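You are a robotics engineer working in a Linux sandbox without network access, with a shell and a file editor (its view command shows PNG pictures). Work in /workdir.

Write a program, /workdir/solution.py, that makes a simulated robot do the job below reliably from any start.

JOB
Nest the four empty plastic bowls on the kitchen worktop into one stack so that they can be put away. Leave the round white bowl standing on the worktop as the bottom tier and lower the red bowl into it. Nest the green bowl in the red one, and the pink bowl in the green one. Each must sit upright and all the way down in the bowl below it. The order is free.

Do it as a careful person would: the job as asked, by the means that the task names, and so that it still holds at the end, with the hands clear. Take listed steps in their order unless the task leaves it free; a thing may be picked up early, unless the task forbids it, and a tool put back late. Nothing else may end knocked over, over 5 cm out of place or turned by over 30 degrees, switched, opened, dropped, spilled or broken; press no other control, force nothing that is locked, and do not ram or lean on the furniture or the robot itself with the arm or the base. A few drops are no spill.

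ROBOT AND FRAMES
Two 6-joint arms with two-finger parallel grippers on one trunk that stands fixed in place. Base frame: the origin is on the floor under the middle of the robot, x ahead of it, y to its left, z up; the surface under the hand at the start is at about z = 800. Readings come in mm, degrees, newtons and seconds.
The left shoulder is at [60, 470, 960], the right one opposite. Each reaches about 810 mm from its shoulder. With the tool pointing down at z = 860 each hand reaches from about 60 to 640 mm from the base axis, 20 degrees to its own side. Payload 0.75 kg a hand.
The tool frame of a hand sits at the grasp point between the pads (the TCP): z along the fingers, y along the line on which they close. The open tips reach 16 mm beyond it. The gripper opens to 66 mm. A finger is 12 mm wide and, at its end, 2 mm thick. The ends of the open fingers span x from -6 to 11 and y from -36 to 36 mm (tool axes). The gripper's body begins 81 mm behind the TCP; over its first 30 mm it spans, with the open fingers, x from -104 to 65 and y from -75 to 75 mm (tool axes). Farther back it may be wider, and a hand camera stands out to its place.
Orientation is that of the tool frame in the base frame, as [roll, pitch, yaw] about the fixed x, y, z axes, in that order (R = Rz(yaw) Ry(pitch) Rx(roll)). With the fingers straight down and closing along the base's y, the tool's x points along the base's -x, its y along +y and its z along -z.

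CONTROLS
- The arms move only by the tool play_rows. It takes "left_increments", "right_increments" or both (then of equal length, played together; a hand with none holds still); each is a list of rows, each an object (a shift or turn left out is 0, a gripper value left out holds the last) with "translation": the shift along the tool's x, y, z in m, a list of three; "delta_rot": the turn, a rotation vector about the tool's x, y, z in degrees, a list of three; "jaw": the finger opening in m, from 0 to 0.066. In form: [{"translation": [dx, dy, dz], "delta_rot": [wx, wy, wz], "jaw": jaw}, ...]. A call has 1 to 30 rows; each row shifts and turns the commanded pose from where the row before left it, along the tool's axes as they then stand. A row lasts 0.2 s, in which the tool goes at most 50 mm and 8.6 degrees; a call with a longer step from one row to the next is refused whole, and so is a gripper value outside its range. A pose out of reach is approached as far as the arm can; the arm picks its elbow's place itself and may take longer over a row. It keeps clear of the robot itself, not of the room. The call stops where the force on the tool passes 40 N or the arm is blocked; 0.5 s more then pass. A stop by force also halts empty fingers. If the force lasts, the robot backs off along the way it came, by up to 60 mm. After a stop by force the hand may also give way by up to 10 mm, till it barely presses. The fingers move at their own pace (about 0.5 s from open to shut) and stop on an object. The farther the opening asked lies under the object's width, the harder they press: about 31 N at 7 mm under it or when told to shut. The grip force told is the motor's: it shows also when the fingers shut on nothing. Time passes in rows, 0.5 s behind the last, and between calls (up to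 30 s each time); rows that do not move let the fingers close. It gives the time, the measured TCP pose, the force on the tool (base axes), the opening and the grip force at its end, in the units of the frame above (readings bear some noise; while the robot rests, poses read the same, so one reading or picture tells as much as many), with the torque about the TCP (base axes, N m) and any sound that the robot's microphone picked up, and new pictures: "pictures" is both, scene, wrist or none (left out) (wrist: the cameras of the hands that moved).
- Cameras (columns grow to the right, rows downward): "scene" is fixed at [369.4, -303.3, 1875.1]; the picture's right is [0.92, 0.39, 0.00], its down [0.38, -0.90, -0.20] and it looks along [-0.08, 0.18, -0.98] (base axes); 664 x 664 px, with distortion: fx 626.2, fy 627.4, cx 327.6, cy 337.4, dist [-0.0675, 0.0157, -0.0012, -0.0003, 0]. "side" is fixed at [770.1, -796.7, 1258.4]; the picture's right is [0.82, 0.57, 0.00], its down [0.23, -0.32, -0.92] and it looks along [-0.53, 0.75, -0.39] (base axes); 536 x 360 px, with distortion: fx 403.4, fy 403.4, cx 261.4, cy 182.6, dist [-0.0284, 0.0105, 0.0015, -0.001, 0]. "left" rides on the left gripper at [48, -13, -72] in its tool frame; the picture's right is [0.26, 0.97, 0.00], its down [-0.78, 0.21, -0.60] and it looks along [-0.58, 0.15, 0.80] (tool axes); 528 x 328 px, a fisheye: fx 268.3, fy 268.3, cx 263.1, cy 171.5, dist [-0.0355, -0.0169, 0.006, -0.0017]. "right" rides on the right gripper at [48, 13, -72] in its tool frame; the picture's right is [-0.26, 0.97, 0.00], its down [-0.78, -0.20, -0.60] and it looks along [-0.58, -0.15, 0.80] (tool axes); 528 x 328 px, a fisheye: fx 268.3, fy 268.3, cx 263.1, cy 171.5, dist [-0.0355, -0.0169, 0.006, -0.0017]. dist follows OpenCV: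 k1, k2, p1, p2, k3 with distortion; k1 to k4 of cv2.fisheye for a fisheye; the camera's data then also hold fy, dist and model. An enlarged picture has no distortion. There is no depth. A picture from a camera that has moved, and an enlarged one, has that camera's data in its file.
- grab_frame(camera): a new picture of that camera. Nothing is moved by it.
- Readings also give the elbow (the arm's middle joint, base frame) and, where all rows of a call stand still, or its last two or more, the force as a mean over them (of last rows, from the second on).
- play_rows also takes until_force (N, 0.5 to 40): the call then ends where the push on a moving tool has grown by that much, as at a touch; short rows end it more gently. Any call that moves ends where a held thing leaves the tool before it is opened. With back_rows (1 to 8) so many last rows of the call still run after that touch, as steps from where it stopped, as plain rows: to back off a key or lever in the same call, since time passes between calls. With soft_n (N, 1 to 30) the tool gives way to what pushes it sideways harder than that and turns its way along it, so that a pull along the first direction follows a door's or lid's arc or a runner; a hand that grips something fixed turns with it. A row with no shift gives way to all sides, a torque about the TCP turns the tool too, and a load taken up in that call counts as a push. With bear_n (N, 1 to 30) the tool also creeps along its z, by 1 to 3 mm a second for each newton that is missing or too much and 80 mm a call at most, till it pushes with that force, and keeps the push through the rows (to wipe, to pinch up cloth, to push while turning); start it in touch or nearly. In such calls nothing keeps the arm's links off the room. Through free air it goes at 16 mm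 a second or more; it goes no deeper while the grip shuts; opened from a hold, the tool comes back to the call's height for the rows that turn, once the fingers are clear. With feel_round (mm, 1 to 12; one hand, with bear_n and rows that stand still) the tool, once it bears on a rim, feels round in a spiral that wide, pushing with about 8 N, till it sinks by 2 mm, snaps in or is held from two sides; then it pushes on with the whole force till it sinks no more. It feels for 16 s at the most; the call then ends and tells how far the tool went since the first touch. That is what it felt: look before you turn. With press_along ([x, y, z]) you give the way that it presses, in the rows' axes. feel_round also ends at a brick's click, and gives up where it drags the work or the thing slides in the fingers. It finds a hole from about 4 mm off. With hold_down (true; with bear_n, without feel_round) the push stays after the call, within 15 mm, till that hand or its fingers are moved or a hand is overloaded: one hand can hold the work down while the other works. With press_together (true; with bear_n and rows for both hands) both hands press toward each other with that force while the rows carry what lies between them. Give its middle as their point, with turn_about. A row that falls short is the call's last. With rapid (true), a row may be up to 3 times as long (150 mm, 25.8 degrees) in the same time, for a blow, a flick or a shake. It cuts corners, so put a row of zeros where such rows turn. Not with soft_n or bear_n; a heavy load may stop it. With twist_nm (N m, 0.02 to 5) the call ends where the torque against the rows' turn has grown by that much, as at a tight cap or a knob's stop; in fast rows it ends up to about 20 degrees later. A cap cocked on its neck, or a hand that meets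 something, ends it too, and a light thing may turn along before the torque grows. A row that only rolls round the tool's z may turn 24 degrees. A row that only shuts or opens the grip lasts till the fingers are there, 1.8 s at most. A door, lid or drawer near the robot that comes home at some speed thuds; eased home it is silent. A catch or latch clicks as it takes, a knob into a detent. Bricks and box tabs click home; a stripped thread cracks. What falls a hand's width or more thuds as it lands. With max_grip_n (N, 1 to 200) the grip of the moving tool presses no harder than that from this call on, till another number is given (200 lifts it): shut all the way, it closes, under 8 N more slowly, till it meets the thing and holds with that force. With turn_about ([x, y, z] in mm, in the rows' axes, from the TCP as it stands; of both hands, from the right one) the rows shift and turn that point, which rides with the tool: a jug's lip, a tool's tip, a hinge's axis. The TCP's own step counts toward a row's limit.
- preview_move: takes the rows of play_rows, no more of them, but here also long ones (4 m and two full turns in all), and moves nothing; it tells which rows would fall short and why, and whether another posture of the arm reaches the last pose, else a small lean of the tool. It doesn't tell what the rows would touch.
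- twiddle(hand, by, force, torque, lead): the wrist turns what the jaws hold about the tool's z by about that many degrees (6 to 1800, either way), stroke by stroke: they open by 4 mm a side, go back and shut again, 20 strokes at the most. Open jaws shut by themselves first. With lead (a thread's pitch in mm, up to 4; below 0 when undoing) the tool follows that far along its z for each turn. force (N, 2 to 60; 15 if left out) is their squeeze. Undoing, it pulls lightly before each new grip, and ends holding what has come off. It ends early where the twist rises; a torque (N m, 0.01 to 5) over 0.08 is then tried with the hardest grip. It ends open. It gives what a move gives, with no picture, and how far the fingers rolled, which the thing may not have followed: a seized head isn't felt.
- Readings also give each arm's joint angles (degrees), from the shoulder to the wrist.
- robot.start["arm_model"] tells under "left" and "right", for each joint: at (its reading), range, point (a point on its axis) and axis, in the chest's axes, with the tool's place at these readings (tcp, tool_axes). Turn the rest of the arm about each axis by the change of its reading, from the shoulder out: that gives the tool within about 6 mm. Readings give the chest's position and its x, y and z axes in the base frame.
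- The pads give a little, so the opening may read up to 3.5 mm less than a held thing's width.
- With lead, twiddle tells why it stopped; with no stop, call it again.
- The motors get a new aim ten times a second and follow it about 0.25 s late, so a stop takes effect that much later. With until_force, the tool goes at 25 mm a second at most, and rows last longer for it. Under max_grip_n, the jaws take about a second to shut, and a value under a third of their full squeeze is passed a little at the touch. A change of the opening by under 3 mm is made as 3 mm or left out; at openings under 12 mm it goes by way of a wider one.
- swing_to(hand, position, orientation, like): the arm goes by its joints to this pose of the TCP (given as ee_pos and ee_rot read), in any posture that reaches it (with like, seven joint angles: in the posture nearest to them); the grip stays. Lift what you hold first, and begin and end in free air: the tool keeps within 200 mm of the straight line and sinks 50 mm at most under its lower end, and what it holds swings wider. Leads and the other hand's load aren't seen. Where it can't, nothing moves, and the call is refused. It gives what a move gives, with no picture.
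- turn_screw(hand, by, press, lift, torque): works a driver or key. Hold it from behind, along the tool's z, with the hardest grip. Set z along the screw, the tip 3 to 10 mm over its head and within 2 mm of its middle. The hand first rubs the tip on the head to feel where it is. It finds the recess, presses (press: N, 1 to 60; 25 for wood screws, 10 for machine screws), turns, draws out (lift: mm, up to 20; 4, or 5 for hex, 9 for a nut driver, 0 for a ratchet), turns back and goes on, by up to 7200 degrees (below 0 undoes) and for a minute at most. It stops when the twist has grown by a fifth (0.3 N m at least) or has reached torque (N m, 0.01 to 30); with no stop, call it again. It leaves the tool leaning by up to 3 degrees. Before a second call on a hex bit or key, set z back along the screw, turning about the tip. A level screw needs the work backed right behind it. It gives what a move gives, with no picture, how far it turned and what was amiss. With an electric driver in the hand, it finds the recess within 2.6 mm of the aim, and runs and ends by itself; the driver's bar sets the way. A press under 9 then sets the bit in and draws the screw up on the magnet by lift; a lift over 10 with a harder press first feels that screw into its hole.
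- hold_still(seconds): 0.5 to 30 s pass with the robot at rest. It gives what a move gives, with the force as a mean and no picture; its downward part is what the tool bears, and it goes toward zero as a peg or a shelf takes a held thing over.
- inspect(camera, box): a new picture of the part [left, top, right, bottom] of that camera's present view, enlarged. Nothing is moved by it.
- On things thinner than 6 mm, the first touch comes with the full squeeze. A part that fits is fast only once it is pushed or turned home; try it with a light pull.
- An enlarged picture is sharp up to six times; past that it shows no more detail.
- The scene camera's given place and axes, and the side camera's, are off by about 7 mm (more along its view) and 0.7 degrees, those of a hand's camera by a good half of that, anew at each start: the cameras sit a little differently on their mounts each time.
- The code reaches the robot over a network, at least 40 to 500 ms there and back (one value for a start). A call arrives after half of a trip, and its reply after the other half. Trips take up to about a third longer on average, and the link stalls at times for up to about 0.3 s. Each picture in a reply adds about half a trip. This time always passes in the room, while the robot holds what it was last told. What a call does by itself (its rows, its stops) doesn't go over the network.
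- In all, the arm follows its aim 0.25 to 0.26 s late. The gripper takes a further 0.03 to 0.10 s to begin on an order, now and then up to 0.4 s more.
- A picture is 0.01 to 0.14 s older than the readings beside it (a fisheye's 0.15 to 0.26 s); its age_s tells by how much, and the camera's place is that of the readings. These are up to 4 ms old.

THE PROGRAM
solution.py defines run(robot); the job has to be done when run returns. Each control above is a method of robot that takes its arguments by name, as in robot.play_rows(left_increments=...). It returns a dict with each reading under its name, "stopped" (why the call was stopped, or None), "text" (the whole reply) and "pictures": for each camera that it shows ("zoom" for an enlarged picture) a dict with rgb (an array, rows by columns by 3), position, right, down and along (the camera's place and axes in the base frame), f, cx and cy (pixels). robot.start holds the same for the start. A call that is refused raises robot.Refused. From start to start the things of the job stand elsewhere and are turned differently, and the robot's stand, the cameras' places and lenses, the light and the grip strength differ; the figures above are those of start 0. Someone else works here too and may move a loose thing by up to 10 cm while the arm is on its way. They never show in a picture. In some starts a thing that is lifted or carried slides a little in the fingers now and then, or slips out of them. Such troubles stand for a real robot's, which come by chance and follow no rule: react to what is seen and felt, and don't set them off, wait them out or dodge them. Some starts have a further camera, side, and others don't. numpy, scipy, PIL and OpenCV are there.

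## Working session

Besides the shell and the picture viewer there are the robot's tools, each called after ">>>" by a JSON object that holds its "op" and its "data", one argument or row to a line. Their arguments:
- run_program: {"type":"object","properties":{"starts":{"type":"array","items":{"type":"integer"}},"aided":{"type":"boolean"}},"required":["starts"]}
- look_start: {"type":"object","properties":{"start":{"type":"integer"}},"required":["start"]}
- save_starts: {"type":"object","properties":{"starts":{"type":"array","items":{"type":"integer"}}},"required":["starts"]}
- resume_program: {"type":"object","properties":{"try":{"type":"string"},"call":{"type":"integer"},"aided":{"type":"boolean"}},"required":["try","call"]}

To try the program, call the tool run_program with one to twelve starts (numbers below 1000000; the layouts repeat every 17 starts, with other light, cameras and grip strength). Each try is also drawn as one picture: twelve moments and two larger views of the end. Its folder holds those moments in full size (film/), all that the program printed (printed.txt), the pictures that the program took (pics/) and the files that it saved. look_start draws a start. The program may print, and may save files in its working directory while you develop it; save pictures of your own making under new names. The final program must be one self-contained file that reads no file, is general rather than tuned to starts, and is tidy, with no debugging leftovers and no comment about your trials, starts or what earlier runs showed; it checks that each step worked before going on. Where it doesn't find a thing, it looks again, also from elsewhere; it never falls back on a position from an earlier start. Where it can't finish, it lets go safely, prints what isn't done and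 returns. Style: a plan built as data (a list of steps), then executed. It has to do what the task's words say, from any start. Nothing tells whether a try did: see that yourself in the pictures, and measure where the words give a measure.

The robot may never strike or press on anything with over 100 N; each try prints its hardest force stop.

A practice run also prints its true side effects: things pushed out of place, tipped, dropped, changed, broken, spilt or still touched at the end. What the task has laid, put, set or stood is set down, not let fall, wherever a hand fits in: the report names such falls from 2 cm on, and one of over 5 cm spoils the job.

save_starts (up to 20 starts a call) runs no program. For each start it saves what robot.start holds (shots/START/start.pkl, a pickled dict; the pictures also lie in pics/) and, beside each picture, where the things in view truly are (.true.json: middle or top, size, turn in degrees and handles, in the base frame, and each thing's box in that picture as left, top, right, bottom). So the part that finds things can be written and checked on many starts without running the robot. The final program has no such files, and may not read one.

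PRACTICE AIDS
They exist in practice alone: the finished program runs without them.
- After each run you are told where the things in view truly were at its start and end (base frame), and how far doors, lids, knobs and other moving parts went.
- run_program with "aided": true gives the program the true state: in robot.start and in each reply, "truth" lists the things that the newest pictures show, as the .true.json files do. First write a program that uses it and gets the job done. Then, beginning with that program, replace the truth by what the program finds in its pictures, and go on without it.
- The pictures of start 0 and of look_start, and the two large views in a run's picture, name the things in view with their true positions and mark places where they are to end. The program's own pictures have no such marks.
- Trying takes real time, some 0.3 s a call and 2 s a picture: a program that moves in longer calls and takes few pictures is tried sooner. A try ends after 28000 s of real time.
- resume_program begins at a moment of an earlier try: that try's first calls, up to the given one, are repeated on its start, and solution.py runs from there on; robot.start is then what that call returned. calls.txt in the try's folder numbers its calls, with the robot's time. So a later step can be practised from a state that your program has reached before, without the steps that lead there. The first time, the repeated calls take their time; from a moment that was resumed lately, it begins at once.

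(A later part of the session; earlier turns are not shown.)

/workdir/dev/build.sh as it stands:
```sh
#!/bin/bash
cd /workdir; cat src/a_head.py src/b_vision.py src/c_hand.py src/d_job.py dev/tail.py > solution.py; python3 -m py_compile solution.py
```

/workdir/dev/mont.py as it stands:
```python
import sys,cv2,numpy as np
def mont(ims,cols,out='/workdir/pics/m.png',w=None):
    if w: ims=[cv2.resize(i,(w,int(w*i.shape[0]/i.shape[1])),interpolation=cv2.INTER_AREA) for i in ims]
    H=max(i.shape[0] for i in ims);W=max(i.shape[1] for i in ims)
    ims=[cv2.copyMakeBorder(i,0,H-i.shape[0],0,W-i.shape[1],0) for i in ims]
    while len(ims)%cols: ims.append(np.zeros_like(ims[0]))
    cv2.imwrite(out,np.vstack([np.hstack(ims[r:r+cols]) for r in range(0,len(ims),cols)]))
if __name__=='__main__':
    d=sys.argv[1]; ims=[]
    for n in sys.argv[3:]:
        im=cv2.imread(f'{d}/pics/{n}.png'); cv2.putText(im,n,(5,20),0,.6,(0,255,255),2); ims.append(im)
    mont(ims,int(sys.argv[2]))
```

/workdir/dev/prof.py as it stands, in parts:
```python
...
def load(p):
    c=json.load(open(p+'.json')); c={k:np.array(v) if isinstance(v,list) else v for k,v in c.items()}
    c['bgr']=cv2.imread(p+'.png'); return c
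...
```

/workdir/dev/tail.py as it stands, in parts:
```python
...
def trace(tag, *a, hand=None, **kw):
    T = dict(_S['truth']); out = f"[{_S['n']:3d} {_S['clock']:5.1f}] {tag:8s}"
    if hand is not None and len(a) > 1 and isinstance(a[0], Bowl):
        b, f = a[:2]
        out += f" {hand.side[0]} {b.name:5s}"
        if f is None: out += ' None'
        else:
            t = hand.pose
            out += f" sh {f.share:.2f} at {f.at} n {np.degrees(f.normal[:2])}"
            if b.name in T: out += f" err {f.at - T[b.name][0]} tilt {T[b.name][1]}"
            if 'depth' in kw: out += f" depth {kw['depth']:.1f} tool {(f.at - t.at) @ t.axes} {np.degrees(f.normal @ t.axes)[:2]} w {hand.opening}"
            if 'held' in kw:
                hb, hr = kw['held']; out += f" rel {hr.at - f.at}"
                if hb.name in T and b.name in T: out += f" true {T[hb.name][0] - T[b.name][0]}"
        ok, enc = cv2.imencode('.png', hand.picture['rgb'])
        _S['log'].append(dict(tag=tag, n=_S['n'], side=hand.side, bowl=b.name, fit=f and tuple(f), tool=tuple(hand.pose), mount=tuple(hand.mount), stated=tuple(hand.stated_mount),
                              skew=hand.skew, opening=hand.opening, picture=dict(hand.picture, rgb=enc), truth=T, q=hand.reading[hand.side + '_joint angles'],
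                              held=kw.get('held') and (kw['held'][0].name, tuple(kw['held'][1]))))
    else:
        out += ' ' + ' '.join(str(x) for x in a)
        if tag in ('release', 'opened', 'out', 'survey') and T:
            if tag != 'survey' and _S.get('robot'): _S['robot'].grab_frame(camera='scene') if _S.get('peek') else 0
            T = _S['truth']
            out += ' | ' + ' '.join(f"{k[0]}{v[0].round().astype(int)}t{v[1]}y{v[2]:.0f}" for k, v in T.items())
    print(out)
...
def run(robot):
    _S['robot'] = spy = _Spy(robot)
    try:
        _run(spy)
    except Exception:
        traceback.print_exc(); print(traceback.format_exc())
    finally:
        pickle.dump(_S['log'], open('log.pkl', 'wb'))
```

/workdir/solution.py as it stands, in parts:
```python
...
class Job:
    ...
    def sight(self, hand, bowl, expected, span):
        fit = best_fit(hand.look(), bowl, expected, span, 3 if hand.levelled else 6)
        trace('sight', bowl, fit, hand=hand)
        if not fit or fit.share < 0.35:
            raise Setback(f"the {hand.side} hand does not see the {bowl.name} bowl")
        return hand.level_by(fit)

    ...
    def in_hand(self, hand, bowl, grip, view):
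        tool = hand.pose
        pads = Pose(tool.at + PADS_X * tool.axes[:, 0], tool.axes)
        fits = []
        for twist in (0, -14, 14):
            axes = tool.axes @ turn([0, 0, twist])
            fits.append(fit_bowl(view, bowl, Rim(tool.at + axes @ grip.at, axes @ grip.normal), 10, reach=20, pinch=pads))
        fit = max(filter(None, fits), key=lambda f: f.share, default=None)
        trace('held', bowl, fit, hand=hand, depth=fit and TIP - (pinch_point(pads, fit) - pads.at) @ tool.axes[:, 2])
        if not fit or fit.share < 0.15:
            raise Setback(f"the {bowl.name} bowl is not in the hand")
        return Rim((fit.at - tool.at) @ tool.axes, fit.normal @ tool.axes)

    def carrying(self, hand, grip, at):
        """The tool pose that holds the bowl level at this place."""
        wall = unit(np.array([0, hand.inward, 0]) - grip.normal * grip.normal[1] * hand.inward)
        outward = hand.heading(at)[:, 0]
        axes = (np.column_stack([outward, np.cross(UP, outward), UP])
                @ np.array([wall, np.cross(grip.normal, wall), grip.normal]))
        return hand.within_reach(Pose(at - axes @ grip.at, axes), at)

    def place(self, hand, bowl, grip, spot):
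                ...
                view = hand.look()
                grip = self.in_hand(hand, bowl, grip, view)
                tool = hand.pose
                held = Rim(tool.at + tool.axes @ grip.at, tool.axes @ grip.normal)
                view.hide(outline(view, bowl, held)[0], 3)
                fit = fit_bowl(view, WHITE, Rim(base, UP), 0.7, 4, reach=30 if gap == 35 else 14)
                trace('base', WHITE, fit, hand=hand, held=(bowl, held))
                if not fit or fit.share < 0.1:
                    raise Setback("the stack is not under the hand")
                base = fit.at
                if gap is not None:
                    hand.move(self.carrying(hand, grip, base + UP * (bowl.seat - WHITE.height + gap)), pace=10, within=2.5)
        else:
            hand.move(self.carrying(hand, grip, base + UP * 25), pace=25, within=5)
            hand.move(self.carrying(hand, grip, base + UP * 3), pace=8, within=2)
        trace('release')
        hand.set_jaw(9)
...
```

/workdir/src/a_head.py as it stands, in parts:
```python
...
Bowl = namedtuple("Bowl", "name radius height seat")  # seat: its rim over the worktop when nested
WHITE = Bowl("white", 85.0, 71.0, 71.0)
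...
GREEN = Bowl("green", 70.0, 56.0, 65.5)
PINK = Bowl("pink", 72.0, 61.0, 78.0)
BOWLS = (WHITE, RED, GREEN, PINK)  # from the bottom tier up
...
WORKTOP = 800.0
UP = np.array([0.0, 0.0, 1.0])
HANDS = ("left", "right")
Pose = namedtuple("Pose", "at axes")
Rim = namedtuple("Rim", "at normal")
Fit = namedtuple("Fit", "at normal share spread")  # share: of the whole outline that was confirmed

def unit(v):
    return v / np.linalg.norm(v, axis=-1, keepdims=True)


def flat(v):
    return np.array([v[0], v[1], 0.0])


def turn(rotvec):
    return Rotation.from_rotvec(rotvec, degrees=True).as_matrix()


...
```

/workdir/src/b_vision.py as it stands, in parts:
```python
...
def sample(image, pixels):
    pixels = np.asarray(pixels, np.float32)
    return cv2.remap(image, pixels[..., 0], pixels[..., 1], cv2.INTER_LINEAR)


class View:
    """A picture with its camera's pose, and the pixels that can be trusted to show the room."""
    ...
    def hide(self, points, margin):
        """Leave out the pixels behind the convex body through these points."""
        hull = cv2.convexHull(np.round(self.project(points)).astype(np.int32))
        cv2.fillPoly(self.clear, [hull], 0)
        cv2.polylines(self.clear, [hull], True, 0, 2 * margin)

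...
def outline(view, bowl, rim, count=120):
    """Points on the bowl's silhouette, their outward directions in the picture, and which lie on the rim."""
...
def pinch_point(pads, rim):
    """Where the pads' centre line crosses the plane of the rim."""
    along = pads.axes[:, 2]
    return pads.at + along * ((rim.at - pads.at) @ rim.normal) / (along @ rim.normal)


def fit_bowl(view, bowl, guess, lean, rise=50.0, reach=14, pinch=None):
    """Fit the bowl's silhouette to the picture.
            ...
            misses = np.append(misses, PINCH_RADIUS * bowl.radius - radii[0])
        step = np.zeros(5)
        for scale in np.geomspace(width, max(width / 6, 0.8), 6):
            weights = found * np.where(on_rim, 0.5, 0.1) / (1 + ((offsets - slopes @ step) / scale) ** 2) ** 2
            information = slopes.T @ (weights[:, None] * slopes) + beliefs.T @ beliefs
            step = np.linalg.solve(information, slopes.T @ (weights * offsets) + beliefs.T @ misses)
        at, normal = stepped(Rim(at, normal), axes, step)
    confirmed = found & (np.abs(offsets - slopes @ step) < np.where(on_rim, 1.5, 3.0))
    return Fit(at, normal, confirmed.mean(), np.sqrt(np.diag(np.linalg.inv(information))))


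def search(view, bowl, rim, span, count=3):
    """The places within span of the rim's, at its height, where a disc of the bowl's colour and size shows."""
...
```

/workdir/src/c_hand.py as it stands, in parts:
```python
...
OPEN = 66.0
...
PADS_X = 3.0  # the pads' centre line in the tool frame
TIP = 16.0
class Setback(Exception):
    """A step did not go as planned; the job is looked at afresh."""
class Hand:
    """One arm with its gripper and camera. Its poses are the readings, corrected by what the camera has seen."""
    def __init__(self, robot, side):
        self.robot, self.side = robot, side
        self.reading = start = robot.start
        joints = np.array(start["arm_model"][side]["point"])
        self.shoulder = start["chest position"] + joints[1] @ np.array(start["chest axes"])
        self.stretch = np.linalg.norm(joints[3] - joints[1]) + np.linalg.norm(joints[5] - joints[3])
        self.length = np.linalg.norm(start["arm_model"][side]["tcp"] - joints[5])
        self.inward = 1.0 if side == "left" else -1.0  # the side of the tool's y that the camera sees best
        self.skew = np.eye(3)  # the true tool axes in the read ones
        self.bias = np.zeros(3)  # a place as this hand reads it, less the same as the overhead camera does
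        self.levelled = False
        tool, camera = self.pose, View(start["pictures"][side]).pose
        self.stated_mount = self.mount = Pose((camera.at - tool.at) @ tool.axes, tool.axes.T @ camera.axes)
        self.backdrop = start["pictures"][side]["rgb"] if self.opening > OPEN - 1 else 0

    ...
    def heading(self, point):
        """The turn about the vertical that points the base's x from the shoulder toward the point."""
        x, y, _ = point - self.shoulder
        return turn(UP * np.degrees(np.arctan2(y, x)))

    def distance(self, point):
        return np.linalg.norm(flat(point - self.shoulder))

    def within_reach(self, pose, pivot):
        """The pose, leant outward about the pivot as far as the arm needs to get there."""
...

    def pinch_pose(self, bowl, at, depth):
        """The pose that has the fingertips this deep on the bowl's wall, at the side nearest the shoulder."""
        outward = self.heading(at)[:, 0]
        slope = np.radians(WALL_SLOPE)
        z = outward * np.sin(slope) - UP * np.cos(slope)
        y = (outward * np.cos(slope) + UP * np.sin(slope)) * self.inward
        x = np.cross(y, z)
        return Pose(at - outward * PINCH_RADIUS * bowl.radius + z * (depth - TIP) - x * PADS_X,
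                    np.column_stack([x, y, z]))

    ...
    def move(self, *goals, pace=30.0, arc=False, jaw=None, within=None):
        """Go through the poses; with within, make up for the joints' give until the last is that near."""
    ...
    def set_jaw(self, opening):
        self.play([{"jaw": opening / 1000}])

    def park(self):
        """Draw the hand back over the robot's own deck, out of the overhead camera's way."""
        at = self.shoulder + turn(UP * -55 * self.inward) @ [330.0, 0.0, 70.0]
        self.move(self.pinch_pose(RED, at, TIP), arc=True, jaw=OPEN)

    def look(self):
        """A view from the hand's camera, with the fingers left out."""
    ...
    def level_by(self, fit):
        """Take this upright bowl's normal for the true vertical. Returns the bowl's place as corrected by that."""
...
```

```bash
cd /workdir && cat runs/006_start0/printed.txt | head -120; ls runs/006_start0 runs/006_start0/pics | head -100; cat runs/006_start0/calls.txt | cut -c1-220 | head -100
```

```text
[  7  17.7] survey   {'white': array([394.6, -95.4, 870.8]), 'red': array([ 402.7, -330.4,  858.2]), 'green': array([373.3,  92.6, 855.8]), 'pink': array([390.6, 252.9, 861.2])} | r[ 414 -336  859]t0y-141 w[ 405 -100  871]t0y-90 g[383  89 856]t0y-85 p[400 250 861]t0y-90
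[  7  17.7] STEP     right red None
[  9  21.4] sight    r red   sh 0.74 at [ 414.  -339.2  864.4] n [-0.7 -4.8] err [-0.  -3.2  5.2] tilt 0
[ 11  24.0] sight    r red   sh 0.72 at [ 416.5 -350.1  861.1] n [0.1 0.4] err [  2.5 -14.1   1.8] tilt 0
[ 15  27.9] sight    r red   sh 0.81 at [ 417.7 -348.6  861. ] n [-0.4 -0.1] err [  3.7 -12.6   1.7] tilt 0
[ 15  27.9] before shut [-0.8 -0.9  0.9]
[ 18  31.0] held     r red   sh 0.31 at [ 400.3 -347.8  886.1] n [1.4 2.7] err [ 5.3 -7.8  0.8] tilt 3 depth 15.3 tool [ -4.1 -63.8  26.9] [ -2.2 -21.5] w 2.0
[ 22  37.2] held     r red   sh 0.30 at [ 404.7 -112.7  952.9] n [0.7 0.8] err [ 5.7 -4.7  2.6] tilt 1 depth 17.7 tool [ -3.8 -63.4  25.7] [ -2.2 -22.5] w 2.0
[ 22  37.2] base     r white sh 0.21 at [ 410.3 -105.7  873.8] n [-0.  0.] err [ 5.3 -5.7  2.5] tilt 0 rel [-5.6 -7.  79.1] true [-6. -8. 79.]
[ 25  41.0] held     r red   sh 0.30 at [ 409.1 -104.7  901.6] n [-0.1 -0.1] err [ 8.1 -6.7  2.3] tilt 1 depth 17.3 tool [ -3.9 -63.4  26. ] [ -2.4 -22.4] w 2.0
[ 25  41.0] base     r white sh 0.21 at [ 412.6 -106.6  874.5] n [0. 0.] err [ 7.6 -6.6  3.3] tilt 0 rel [-3.5  1.9 27.1] true [-4.  2. 28.]
[ 28  44.0] held     r red   sh 0.28 at [ 413.4 -105.3  878. ] n [-1.1 -1. ] err [ 9.4 -7.3  1.8] tilt 1 depth 16.2 tool [ -3.8 -63.9  25.9] [ -2.3 -21.4] w 2.0
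[ 28  44.0] base     r white sh 0.23 at [ 415.  -107.   874.5] n [ 0. -0.] err [11.  -6.   2.2] tilt 2 rel [-1.6  1.7  3.6] true [0. 3. 4.]
[ 28  44.0] release   | r[404 -98 876]t1y-109 w[ 404 -101  872]t2y-90 g[383  89 856]t0y-85 p[400 250 861]t0y-90
[ 29  45.6] opened    | r[402 -99 877]t6y-109 w[ 403 -103  874]t5y-90 g[383  89 856]t0y-85 p[400 250 861]t0y-90
[ 30  47.3] out      [ -9.5 -10.4  42.3] | r[ 391 -130  875]t12y-112 w[ 394 -126  872]t2y-94 g[383  89 856]t0y-85 p[400 250 861]t0y-90
[ 32  48.7] after    r red   sh 0.67 at [ 398.9 -139.6  871.4] n [4.3 0.3] err [  5.9 -11.6   7.2] tilt 1
[ 32  48.7] after    r white sh 0.64 at [ 397.3 -133.9  875.3] n [0.8 0.3] err [ 4.3 -5.9  4. ] tilt 0
[ 34  51.2] survey   {'white': array([ 382.7, -122.8,  871. ]), 'red': array([ 402.7, -330.4,  858.2]), 'green': array([373.3,  92.6, 855.8]), 'pink': array([390.6, 252.9, 861.2])} | r[ 393 -128  864]t1y-112 w[ 393 -128  871]t0y-93 g[383  89 856]t0y-85 p[400 250 861]t0y-90
[ 34  51.2] STEP     right green None
[ 36  55.1] sight    r green sh 0.90 at [390.   82.7 858.3] n [ 0.1 -0.6] err [ 7.  -6.3  2.6] tilt 0
[ 39  58.4] sight    r green sh 0.79 at [389.4  83.9 858.8] n [0.5 0.2] err [ 6.4 -5.1  3.1] tilt 0
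[ 42  61.5] sight    r green sh 0.75 at [389.   85.4 859.9] n [-0.3  0.2] err [ 6.  -3.6  4.1] tilt 0
[ 42  61.5] before shut [-2.5 -0.7  0.3]
[ 45  64.4] held     r green sh 0.27 at [387.7  68.6 874.8] n [4.8 0.7] err [ 5.7 -3.4  5.1] tilt 5 depth 19.4 tool [ 10.7 -59.   22.2] [  3.3 -22.4] w 2.0
[ 51  72.9] held     r green sh 0.27 at [ 399.7 -134.4  942.7] n [0.2 0. ] err [ 1.7 -5.4  2. ] tilt 0 depth 17.7 tool [ 11.3 -59.   23.6] [  3.4 -22.1] w 2.0
[ 51  72.9] base     r white sh 0.19 at [ 394.2 -132.6  872.9] n [0. 0.] err [ 1.2 -4.6  1.6] tilt 0 rel [ 5.5 -1.8 69.8] true [ 5.  -1.  69.5]
[ 56  78.4] held     r green sh 0.27 at [ 393.1 -134.1  899.7] n [0.3 0.5] err [ 2.1 -6.1  3. ] tilt 0 depth 18.0 tool [ 11.1 -59.   23.4] [  3.3 -22.2] w 2.0
[ 56  78.4] base     r white sh 0.17 at [ 396.2 -134.   873. ] n [0. 0.] err [ 3.2 -6.   1.8] tilt 0 rel [-3.2 -0.2 26.7] true [-2.   0.  25.5]
[ 59  81.6] held     r green sh 0.26 at [ 400.6 -133.1  873.7] n [-2. -3.] err [ 6.6 -8.1 -1.1] tilt 1 depth 10.3 tool [ 13.7 -59.8  28.2] [  3.9 -19.5] w 2.0
[ 59  81.6] base     r white sh 0.22 at [ 397.1 -135.   873.6] n [-0.1 -0.1] err [ 4.1 -7.   2.4] tilt 0 rel [3.5 1.9 0. ] true [1.  3.  3.5]
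[ 59  81.6] release   | r[ 393 -128  864]t0y-112 w[ 393 -128  871]t0y-93 g[ 394 -125  875]t1y-109 p[400 250 861]t0y-90
[ 60  83.3] opened    | r[ 390 -128  865]t2y-109 w[ 390 -128  872]t2y-91 g[ 393 -126  871]t2y-109 p[400 250 861]t0y-90
[ 61  84.9] out      [-9.6 -8.1 45.5] | r[ 377 -143  864]t1y-109 w[ 377 -142  871]t0y-90 g[ 377 -143  865]t1y-111 p[400 250 861]t0y-90
[ 63  86.4] after    r green sh 0.78 at [ 376.2 -148.4  865.9] n [-0.7 -0.1] err [-0.8 -5.4  1.2] tilt 1
[ 63  86.4] after    r white sh 0.70 at [ 376.6 -149.1  873.8] n [1.  0.2] err [-0.4 -7.1  2.5] tilt 0
[ 65  88.7] survey   {'white': array([ 367. , -137.4,  871.1]), 'red': array([ 402.7, -330.4,  858.2]), 'green': array([373.3,  92.6, 855.8]), 'pink': array([390.6, 252.8, 861.3])} | r[ 377 -143  864]t1y-109 w[ 377 -142  871]t0y-90 g[ 377 -143  865]t1y-111 p[400 250 861]t0y-90
[ 65  88.7] STEP     left pink None
[ 67  91.4] sight    l pink  sh 0.78 at [394.5 254.7 854.2] n [2.4 1.1] err [-5.5  4.7 -7.1] tilt 0
[ 69  94.3] sight    l pink  sh 0.65 at [401.7 256.5 857.6] n [-0.1 -0. ] err [ 1.7  6.5 -3.7] tilt 0
[ 71  96.2] sight    l pink  sh 0.72 at [403.  256.8 857.4] n [-0.1 -0.2] err [ 3.   6.8 -3.9] tilt 0
[ 71  96.2] before shut [ 0.6  3.3 -0.2]
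[ 77 102.5] held     l pink  sh 0.26 at [391.1 267.6 887.9] n [ 1.4 -0. ] err [ 3.1  5.6 -3.4] tilt 1 depth 19.7 tool [ 5.3 62.  20.6] [ 0.8 20.9] w 2.0
[ 82 111.5] held     l pink  sh 0.25 at [ 374.4 -134.9  946.9] n [ 0.  -0.7] err [ 2.4  8.1 -1.4] tilt 1 depth 20.6 tool [ 5.  61.7 20.3] [ 0.6 21.4] w 2.0
[ 82 111.5] base     l white sh 0.16 at [ 379.2 -134.4  867.3] n [ 0. -0.] err [ 2.2  7.6 -4. ] tilt 0 rel [-4.7 -0.5 79.6] true [-5. -1. 77.]
[ 84 113.7] held     l pink  sh 0.25 at [ 377.7 -134.8  907.4] n [ 0.  -0.2] err [3.7 7.2 0.2] tilt 1 depth 19.7 tool [ 5.3 61.9 20.9] [ 0.7 21.1] w 2.0
[ 84 113.7] base     l white sh 0.14 at [ 380.3 -134.6  867.5] n [ 0. -0.] err [ 3.3  7.4 -3.7] tilt 0 rel [-2.6 -0.2 39.9] true [-3.  0. 36.]
[ 86 115.7] held     l pink  sh 0.25 at [ 380.  -135.   883.8] n [-0.3  0.4] err [ 4.   8.  -1.5] tilt 1 depth 19.3 tool [ 5.5 61.9 21.1] [ 0.6 21. ] w 2.0
[ 86 115.7] base     l white sh 0.15 at [ 381.4 -135.2  867.8] n [ 0. -0.] err [ 4.4  6.8 -3.5] tilt 0 rel [-1.4  0.1 16. ] true [-1. -1. 14.]
[ 86 115.7] release   | r[ 377 -143  864]t1y-109 w[ 377 -142  871]t0y-90 g[ 377 -143  865]t1y-112 p[ 376 -143  885]t1y-117
[ 87 117.0] opened    | r[ 376 -143  864]t1y-110 w[ 376 -142  871]t0y-91 g[ 375 -142  866]t2y-112 p[ 376 -142  883]t1y-116
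[ 88 118.7] out      [-6.  11.5 29.4] | r[ 362 -122  864]t1y-114 w[ 362 -122  871]t0y-95 g[ 362 -123  866]t1y-116 p[ 361 -119  883]t8y-117
[ 90 120.3] after    l pink  sh 0.71 at [ 364.2 -113.1  876.4] n [1.  2.4] err [ 2.2  8.9 -2.9] tilt 1
[ 90 120.3] after    l white sh 0.65 at [ 360.7 -117.4  858.7] n [0.8 4.2] err [ -1.3   4.6 -12.5] tilt 0
Traceback (most recent call last):
  File "solution.py", line 646, in run
    _run(spy)
    ~~~~^^^^^
  File "solution.py", line 592, in run
    Job(robot).run()
    ~~~~~~~~~~~~~~^^
  File "solution.py", line 588, in run
    self.survey()
    ~~~~~~~~~~~^^
  File "solution.py", line 467, in survey
    raise Setback(f"the {bowl.name} bowl is not in sight")
<run_path>.Setback: the white bowl is not in sight
Traceback (most recent call last):
  File "solution.py", line 646, in run
    _run(spy)
    ~~~~^^^^^
  File "solution.py", line 592, in run
    Job(robot).run()
    ~~~~~~~~~~~~~~^^
  File "solution.py", line 588, in run
    self.survey()
    ~~~~~~~~~~~^^
  File "solution.py", line 467, in survey
    raise Setback(f"the {bowl.name} bowl is not in sight")
<run_path>.Setback: the white bowl is not in sight

runs/006_start0:
calls.txt
film
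film.png
log.pkl
pics
printed.txt
solution.py

runs/006_start0/pics:
000_left.json
000_left.png
000_right.json
000_right.png
000_scene.json
000_scene.png
000_side.json
000_side.png
004_left.json
004_left.png
008_right.json
008_right.png
009_scene.json
009_scene.png
011_right.json
011_right.png
014_right.json
014_right.png
018_right.json
018_right.png
022_right.json
022_right.png
027_right.json
027_right.png
031_right.json
031_right.png
034_right.json
034_right.png
039_right.json
039_right.png
041_scene.json
041_scene.png
043_right.json
043_right.png
047_right.json
047_right.png
050_right.json
050_right.png
054_right.json
054_right.png
061_right.json
061_right.png
067_right.json
067_right.png
071_right.json
071_right.png
076_right.json
076_right.png
078_scene.json
078_scene.png
080_left.json
080_left.png
083_left.json
083_left.png
085_left.json
085_left.png
092_left.json
092_left.png
098_left.json
098_left.png
100_left.json
100_left.png
103_left.json
103_left.png
107_left.json
107_left.png
110_scene.json
110_scene.png
1 6.6 s play_rows
2 9.1 s play_rows
3 9.2 s grab_frame
4 16.3 s play_rows
5 17.7 s play_rows
6 17.9 s grab_frame
7 18.4 s grab_frame
8 21.4 s play_rows
9 21.5 s grab_frame
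10 24.0 s play_rows
11 24.1 s grab_frame
12 25.9 s play_rows
13 26.9 s play_rows
14 27.9 s play_rows
15 28.1 s grab_frame
16 29.2 s play_rows
17 31.0 s play_rows
18 31.1 s grab_frame
19 32.9 s play_rows
20 36.0 s play_rows
21 37.2 s play_rows
22 37.3 s grab_frame
23 39.7 s play_rows
24 41.0 s play_rows
25 41.1 s grab_frame
26 42.9 s play_rows
27 44.0 s play_rows
28 44.1 s grab_frame
29 45.6 s play_rows
30 47.3 s play_rows
31 48.7 s play_rows
32 48.8 s grab_frame
33 51.2 s play_rows
34 51.4 s grab_frame
35 55.1 s play_rows
36 55.2 s grab_frame
37 57.4 s play_rows
38 58.4 s play_rows
39 58.6 s grab_frame
40 60.4 s play_rows
41 61.5 s play_rows
42 61.6 s grab_frame
43 62.8 s play_rows
44 64.4 s play_rows
45 64.5 s grab_frame
46 66.5 s play_rows
47 69.4 s play_rows
48 70.6 s play_rows
49 71.8 s play_rows
50 72.9 s play_rows
51 73.0 s grab_frame
52 75.3 s play_rows
53 76.4 s play_rows
54 77.4 s play_rows
55 78.4 s play_rows
56 78.6 s grab_frame
57 80.4 s play_rows
58 81.6 s play_rows
59 81.8 s grab_frame
60 83.3 s play_rows
61 84.9 s play_rows
62 86.4 s play_rows
63 86.5 s grab_frame
64 88.7 s play_rows
65 88.8 s grab_frame
66 91.4 s play_rows
67 91.5 s grab_frame
68 94.3 s play_rows
69 94.4 s grab_frame
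70 96.2 s play_rows
71 96.3 s grab_frame
72 97.7 s play_rows
73 98.7 s play_rows
74 99.7 s play_rows
75 100.9 s play_rows
76 102.5 s play_rows
77 102.7 s grab_frame
78 104.5 s play_rows
79 109.2 s play_rows
80 110.5 s play_rows
81 111.5 s play_rows
82 111.7 s grab_frame
83 113.7 s play_rows
84 113.8 s grab_frame
85 115.7 s play_rows
86 115.8 s grab_frame
87 117.0 s play_rows
88 118.7 s play_rows
89 120.3 s play_rows
90 120.5 s grab_frame
91 124.3 s play_rows
92 124.5 s grab_frame
```

```bash
cd /workdir && ls runs/006_start0/*.png runs/006_start0/film; nproc; free -g
```

```text
runs/006_start0/film.png

runs/006_start0/film:
00_0s.png
01_16s.png
02_24s.png
03_36s.png
04_47s.png
05_57s.png
06_75s.png
07_86s.png
08_94s.png
09_109s.png
10_124s.png
11_125s.png
2
               total        used        free      shared  buff/cache   available
Mem:               3           0           3           0           0           3
Swap:              0           0           0
```

```bash
cd /workdir && python3 dev/mont.py runs/006_start0 3 022_right 027_right 031_right 034_right 039_right 071_right 076_right 103_left 107_left
```

```text
(no output)
```

View /workdir/pics/m.png

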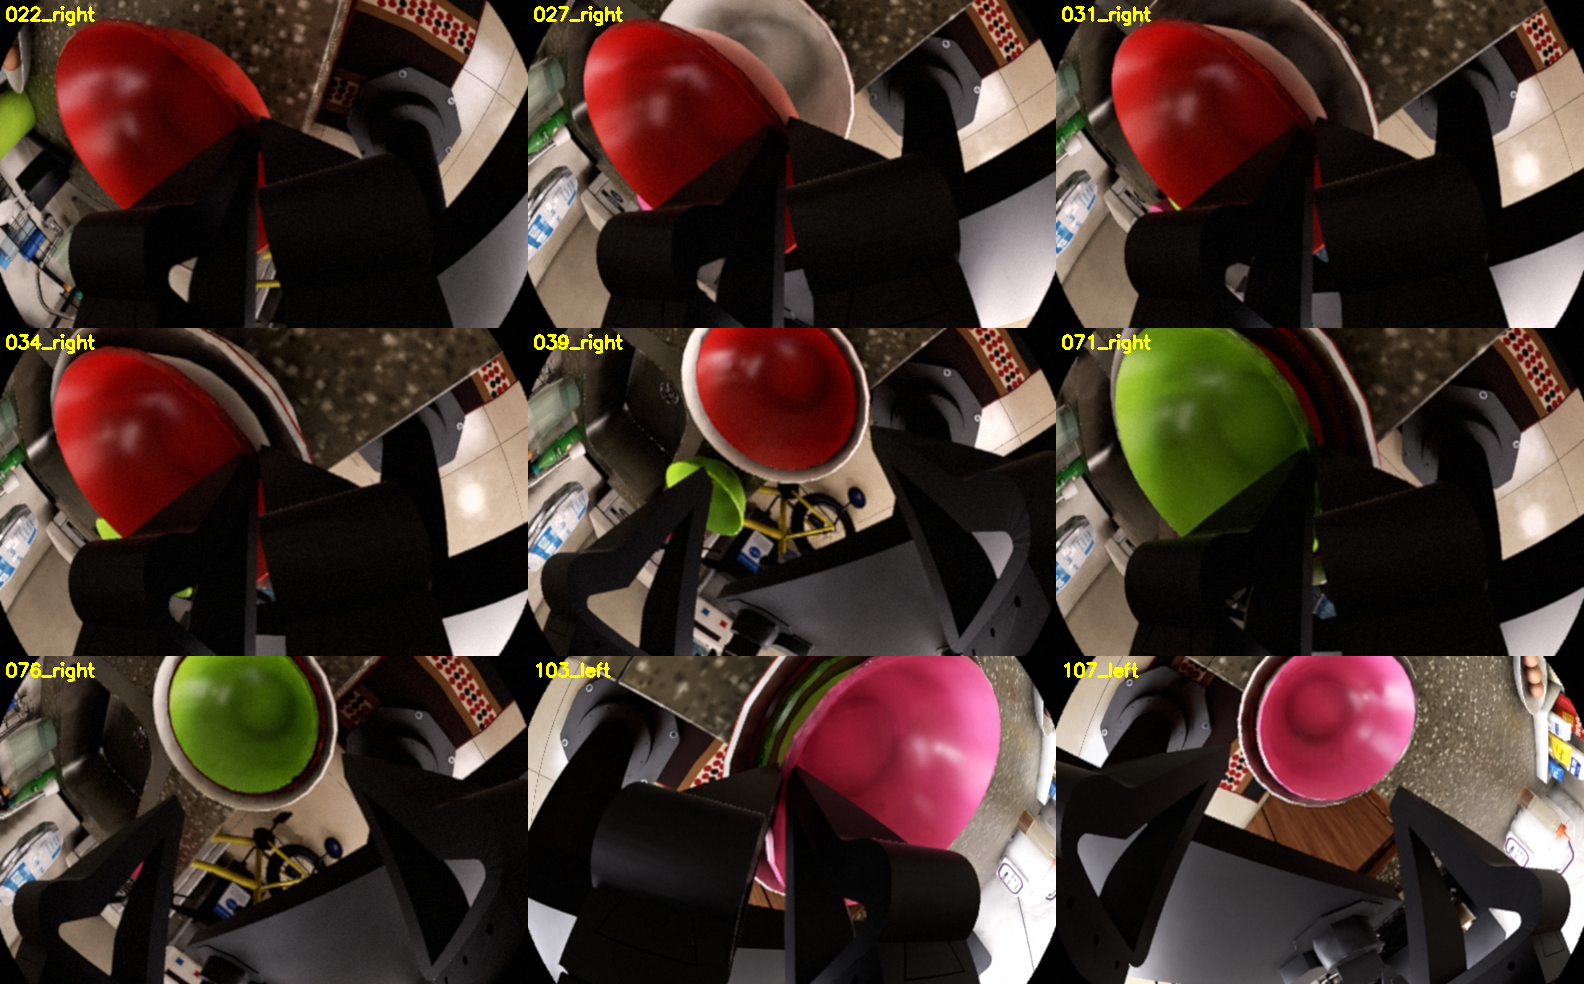

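View /workdir/runs/006_start0/film.png

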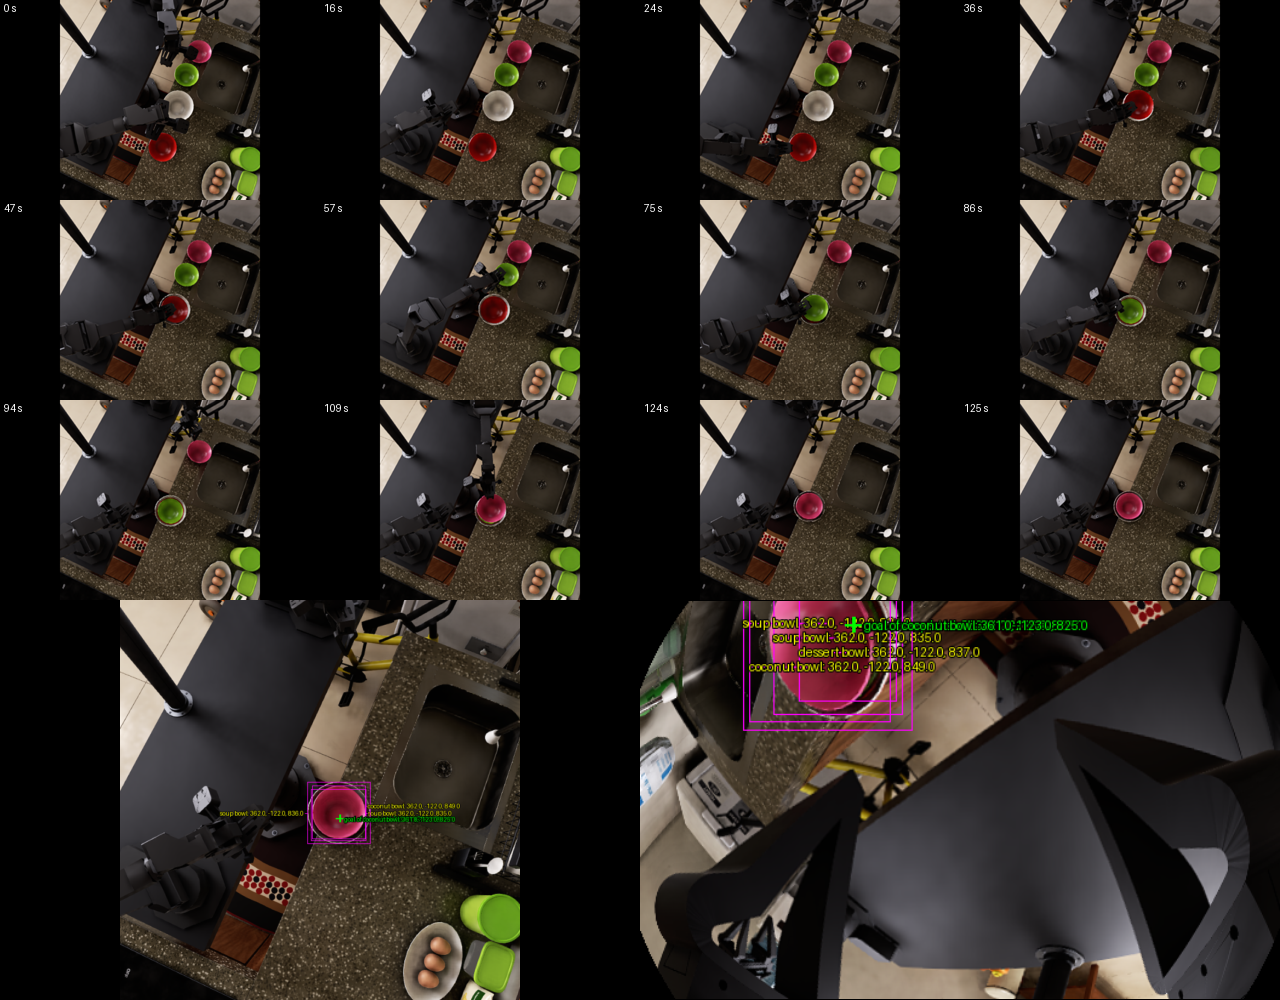

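```bash
cd /workdir && python3 - <<'EOF'
import re
p='src/a_head.py'; s=open(p).read()
s=s.replace('PINK = Bowl("pink", 72.0, 61.0, 78.0)','PINK = Bowl("pink", 72.0, 61.0, 79.5)')
s=s.replace('Fit = namedtuple("Fit", "at normal share spread")  # share: of the whole outline that was confirmed',
 'Fit = namedtuple("Fit", "at normal share seen")  # the shares of the outline that are confirmed and in view')
open(p,'w').write(s)
p='src/b_vision.py'; s=open(p).read()
s=s.replace('    return Fit(at, normal, confirmed.mean(), np.sqrt(np.diag(np.linalg.inv(information))))',
 '    return Fit(at, normal, confirmed.mean(), (sample(view.clear, pixels[None]) > 0.99).mean())')
open(p,'w').write(s)
p='src/c_hand.py'; s=open(p).read()
s=s.replace('''    def pinch_pose(self, bowl, at, depth):
        """The pose that has the fingertips this deep on the bowl's wall, at the side nearest the shoulder."""
        outward = self.heading(at)[:, 0]
''','''    def pinch_pose(self, bowl, at, depth, aside=0.0):
        """The pose with the fingertips this deep on the bowl's wall, so many degrees from the side nearest the shoulder."""
        outward = turn(UP * aside) @ self.heading(at)[:, 0]
''')
s=s.replace('''        self.levelled = False
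''','''        self.levelled = False
        self.load = None  # the bowl that it holds, and that bowl's rim in the tool frame
''',1)
open(p,'w').write(s)
EOF
cat > src/d_job.py <<'EOF'
# ---------------------------------------------------------------- the job

GRIP_DEPTH = 15.0  # of the fingertips, from the rim down the wall
HOVER = 110.0  # the hand looks at a bowl from this far back along the fingers
TIP_FLOOR = 64.0  # in the stack, the fingertips stay this high over the worktop, clear of the rims
NEST_REACH = 728.0  # from the shoulder to a bowl that is held level
PICK_REACH = 752.0  # and to one that is taken with the hand leaning outward
ROUNDS = 10

Step = namedtuple("Step", "action hand bowl spot", defaults=[None])


def backed(pose, distance):
    return Pose(pose.at - distance * pose.axes[:, 2], pose.axes)


def apart(a, b):
    return np.linalg.norm(flat(a - b))


def at_height(at, height):
    return flat(at) + height * UP


def best_fit(view, bowl, expected, span, lean, rise=50.0, reach=14):
    fits = [fit_bowl(view, bowl, rim, lean, rise, reach) for rim in search(view, bowl, Rim(expected, UP), span)]
    return max(filter(None, fits), key=lambda fit: fit.share, default=None)


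def white_around(view, bowl, rim, guess, reach):
    """Fit what shows of the white bowl beside another bowl that is in or over it."""
    view.hide(outline(view, bowl, rim)[0], 2)
    return fit_bowl(view, WHITE, Rim(guess, UP), 0.7, 4, reach)


class Job:
    def __init__(self, robot):
        self.robot = robot
        self.hands = [Hand(robot, side) for side in HANDS]
        self.places = {}  # of the white bowl and the loose ones, as the overhead camera sees them
        self.top = WHITE  # the uppermost bowl in the stack
        self.seated = {WHITE}  # the bowls that were seen to sit as they should
        self.row = None  # where the bowls stood at first: there the worktop is known to be sound

    def survey(self):
        view = View(self.robot.grab_frame(camera="scene")["pictures"]["scene"])
        places = {}
        for bowl in reversed(BOWLS):
            fit = best_fit(view, bowl, np.array([450, 0, WORKTOP + bowl.height]), 650, 1, 2, 6)
            if not fit or fit.share < 0.5:
                trace('overhead', bowl.name, fit)
                raise Setback(f"the {bowl.name} bowl is not in sight")
            trace('overhead', bowl.name, fit.at, round(fit.share, 2))
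            if bowl is not WHITE:
                ring = fit_bowl(view, WHITE, Rim(at_height(fit.at, WORKTOP + WHITE.height), UP), 1, 2, 8)
                trace('ring', ring and (ring.at, round(ring.share, 2)))
                if ring and ring.share > 0.45 and apart(ring.at, fit.at) < 30:
                    places[WHITE] = ring.at
                    break
            places[bowl] = fit.at
        self.top, self.places = bowl, places
        self.row = self.row or list(places.values())
        trace('survey', self.top.name)

    def free_spots(self, bowl):
        """Places along the row of bowls where this one can stand clear of the others."""
        x = np.mean([at[0] for at in self.row])
        ys = np.arange(min(at[1] for at in self.row), max(at[1] for at in self.row), 4.0)
        spots = [np.array([x, y, WORKTOP + bowl.height]) for y in ys]
        return [spot for spot in spots if all(apart(spot, at) > bowl.radius + other.radius + 20
                                              for other, at in self.places.items() if other is not bowl)]

    def plan(self):
        stack = self.places[WHITE]
        nearest = min(self.hands, key=lambda hand: hand.distance(stack))
        steps = [] if self.top in self.seated else [Step(self.check, nearest, self.top)]
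        for bowl in BOWLS[BOWLS.index(self.top) + 1:]:
            at = self.places[bowl]
            strain = {hand: max(hand.distance(at) - PICK_REACH, hand.distance(stack) - NEST_REACH) for hand in self.hands}
            hand = min(strain, key=strain.get)
            if strain[hand] > 0 and hand.distance(at) > nearest.distance(stack) * 0:
                giver, hand = min(self.hands, key=lambda hand: hand.distance(at)), nearest
                spot = min(self.free_spots(bowl), key=lambda spot: max(giver.distance(spot), hand.distance(spot)))
                steps += [Step(self.pick, giver, bowl), Step(self.set_down, giver, bowl, spot)]
            steps += [Step(self.pick, hand, bowl), Step(self.nest, hand, bowl), Step(self.check, hand, bowl)]
        return steps

    def sight(self, hand, bowl, expected):
        """Where the hand's camera sees the bowl stand."""
        fit = best_fit(hand.look(), bowl, expected, 140, 3 if hand.levelled else 6)
        trace('sight', bowl, fit, hand=hand)
        if not fit or fit.share < 0.35:
            raise Setback(f"the {hand.side} hand does not see the {bowl.name} bowl")
        return hand.level_by(fit)

    def pick(self, hand, bowl, _):
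        at = self.places[bowl] + hand.bias
        gaps = [HOVER, 45, 0]
        stage = 0
        for attempt in range(12):
            pose = hand.pinch_pose(bowl, at, GRIP_DEPTH)
            goal = hand.within_reach(backed(pose, gaps[stage]), pose.at)
            if attempt == 0:
                hand.move(goal, arc=True, jaw=OPEN)
            else:
                hand.move(goal, pace=15, jaw=40, within=3 if stage else None)
            expected, at = at, self.sight(hand, bowl, at)
            if apart(at, expected) > (45, 18, 10)[stage]:
                trace('JUMP', apart(at, expected))
                if stage:
                    hand.move(backed(hand.pose, 60), pace=15)
                stage = 0
            elif stage == 2:
                break
            else:
                stage += 1
        else:
            raise Setback(f"the {bowl.name} bowl does not stay where it is")
        if apart(at, self.places[bowl] + hand.bias) < 45:
            hand.bias = at - self.places[bowl]
        self.places[bowl] = at_height(at - hand.bias, WORKTOP + bowl.height)
        pose = hand.pinch_pose(bowl, at, GRIP_DEPTH)
        trace('before shut', (pose.at - hand.pose.at) @ pose.axes)
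        if np.linalg.norm(pose.at - hand.pose.at) > 3:
            hand.move(hand.within_reach(pose, pose.at), pace=8, within=2)
        hand.set_jaw(0)
        trace('shut', hand.opening)
        tool = hand.pose
        hand.load = bowl, Rim((at - pose.at) @ pose.axes, UP @ pose.axes)
        hand.move(hand.within_reach(backed(tool, 40), tool.at), pace=15)
        self.in_hand(hand, hand.look())

    def in_hand(self, hand, view):
        """Measure how the bowl lies in the fingers."""
        bowl, grip = hand.load
        tool = hand.pose
        pads = Pose(tool.at + PADS_X * tool.axes[:, 0], tool.axes)
        fits = []
        for twist in (0, -14, 14):
            axes = tool.axes @ turn([0, 0, twist])
            fits.append(fit_bowl(view, bowl, Rim(tool.at + axes @ grip.at, axes @ grip.normal), 10, reach=20, pinch=pads))
        fit = max(filter(None, fits), key=lambda fit: fit.share, default=None)
        trace('held', bowl, fit, hand=hand, depth=fit and TIP - (pinch_point(pads, fit) - pads.at) @ tool.axes[:, 2])
        if not fit or fit.share < 0.15:
            raise Setback(f"the {bowl.name} bowl is not in the hand")
        hand.load = bowl, Rim((fit.at - tool.at) @ tool.axes, fit.normal @ tool.axes)

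    def held(self, hand):
        tool, grip = hand.pose, hand.load[1]
        return Rim(tool.at + tool.axes @ grip.at, tool.axes @ grip.normal)

    def carrying(self, hand, at):
        """The tool pose that holds the bowl level at this place."""
        grip = hand.load[1]
        wall = unit(np.array([0, hand.inward, 0]) - grip.normal * grip.normal[1] * hand.inward)
        outward = hand.heading(at)[:, 0]
        axes = (np.column_stack([outward, np.cross(UP, outward), UP])
                @ np.array([wall, np.cross(grip.normal, wall), grip.normal]))
        return hand.within_reach(Pose(at - axes @ grip.at, axes), at)

    def carry(self, hand, bowl, to):
        """Take the bowl to above this place, high enough to pass over the others."""
        clear = WORKTOP + hand.bias[2] + WHITE.height + bowl.height + 18
        hand.move(self.carrying(hand, at_height(self.held(hand).at, clear)), pace=20, within=8)
        trace('lifted')
        hand.move(self.carrying(hand, at_height(to, clear)), pace=25, within=5)

    def let_go(self, hand, opening):
        trace('release')
        hand.set_jaw(opening)
        hand.load = None
        trace('opened')
        tool = hand.pose
        hand.move(hand.within_reach(backed(tool, 50), tool.at), pace=12)
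        trace('out', (hand.pose.at - tool.at) @ tool.axes)

    def nest(self, hand, bowl, _):
        base = self.places[WHITE] + hand.bias
        self.carry(hand, bowl, base)
        for stage in range(3):
            view = hand.look()
            if stage < 2:
                self.in_hand(hand, view)
            fit = white_around(view, bowl, self.held(hand), base, 14 if stage else 30)
            trace('base', WHITE, fit, hand=hand, held=(bowl, self.held(hand)))
            if not fit or fit.share < 0.1:
                raise Setback("the stack is not under the hand")
            base = fit.at
            seat = base + UP * (bowl.seat - WHITE.height)
            level = self.carrying(hand, seat)
            tips = level.at + TIP * level.axes[:, 2]
            gap = np.clip(base[2] - WHITE.height + TIP_FLOOR - tips[2], 3, 15)
            if stage < 2:
                hand.move(self.carrying(hand, seat + UP * (gap if stage else 35)), pace=10, within=3)
        trace('gap', gap, self.held(hand).at - seat)
        self.places[WHITE] = at_height(base - hand.bias, WORKTOP + WHITE.height)
        self.let_go(hand, WHITE.radius - bowl.radius)
        self.top = bowl
        del self.places[bowl]

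    def set_down(self, hand, bowl, spot):
        self.carry(hand, bowl, spot + hand.bias)
        for gap in (25, 2):
            self.in_hand(hand, hand.look())
            hand.move(self.carrying(hand, spot + hand.bias + UP * gap), pace=10, within=3)
        self.let_go(hand, 30)
        self.places[bowl] = spot
        hand.park()

    def check(self, hand, bowl, _):
        base = self.places[WHITE] + hand.bias
        seat = base + UP * (bowl.seat - WHITE.height)
        pose = hand.pinch_pose(bowl, seat, GRIP_DEPTH)
        hand.move(hand.within_reach(backed(pose, HOVER), pose.at), arc=True, jaw=OPEN)
        view = hand.look()
        fit = best_fit(view, bowl, seat, 140, 10)
        trace('after', bowl, fit, hand=hand)
        if not fit or fit.share < 0.35:
            raise Setback(f"the {bowl.name} bowl is not in the stack")
        white = white_around(view, bowl, fit, fit.at + base - seat, 14)
        trace('after', WHITE, white, hand=hand, held=(bowl, Rim(fit.at, fit.normal)))
        self.seated.add(bowl)
        hand.park()

    def recover(self):
        for hand in self.hands:
            if hand.load and hand.opening > 1.0:
                bowl = hand.load[0]
                self.set_down(hand, bowl, self.places[bowl])
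            else:
                hand.load = None
                tool = hand.pose
                if tool.at[2] < 960:
                    hand.set_jaw(max(hand.opening, 10))
                    hand.move(hand.within_reach(backed(tool, 80), tool.at), pace=15)
                hand.park()

    def run(self):
        for hand in self.hands:
            hand.park()
            hand.look()
        for _ in range(4):
            try:
                self.survey()
                steps = self.plan()
                if not steps:
                    return
                for step in steps:
                    trace('STEP', step.action.__name__, step.hand.side, step.bowl.name, step.spot)
                    step.action(step.hand, step.bowl, step.spot)
            except Setback as setback:
                trace('SETBACK', setback)
                self.recover()


def run(robot):
    Job(robot).run()
EOF
python3 - <<'EOF'
p='/workdir/dev/tail.py'; s=open(p).read()
s=s.replace('''out += f" sh {f.share:.2f} at''','''out += f" sh {f.share:.2f}/{f.seen:.2f} at''')
s=s.replace("('release', 'opened', 'out', 'survey')","('release', 'opened', 'out', 'survey', 'SETBACK', 'shut', 'lifted', 'JUMP')")
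s=s.replace("traceback.print_exc(); print(traceback.format_exc())","print(traceback.format_exc())")
open(p,'w').write(s)
EOF
dev/build.sh
```

```text
(no output)
```

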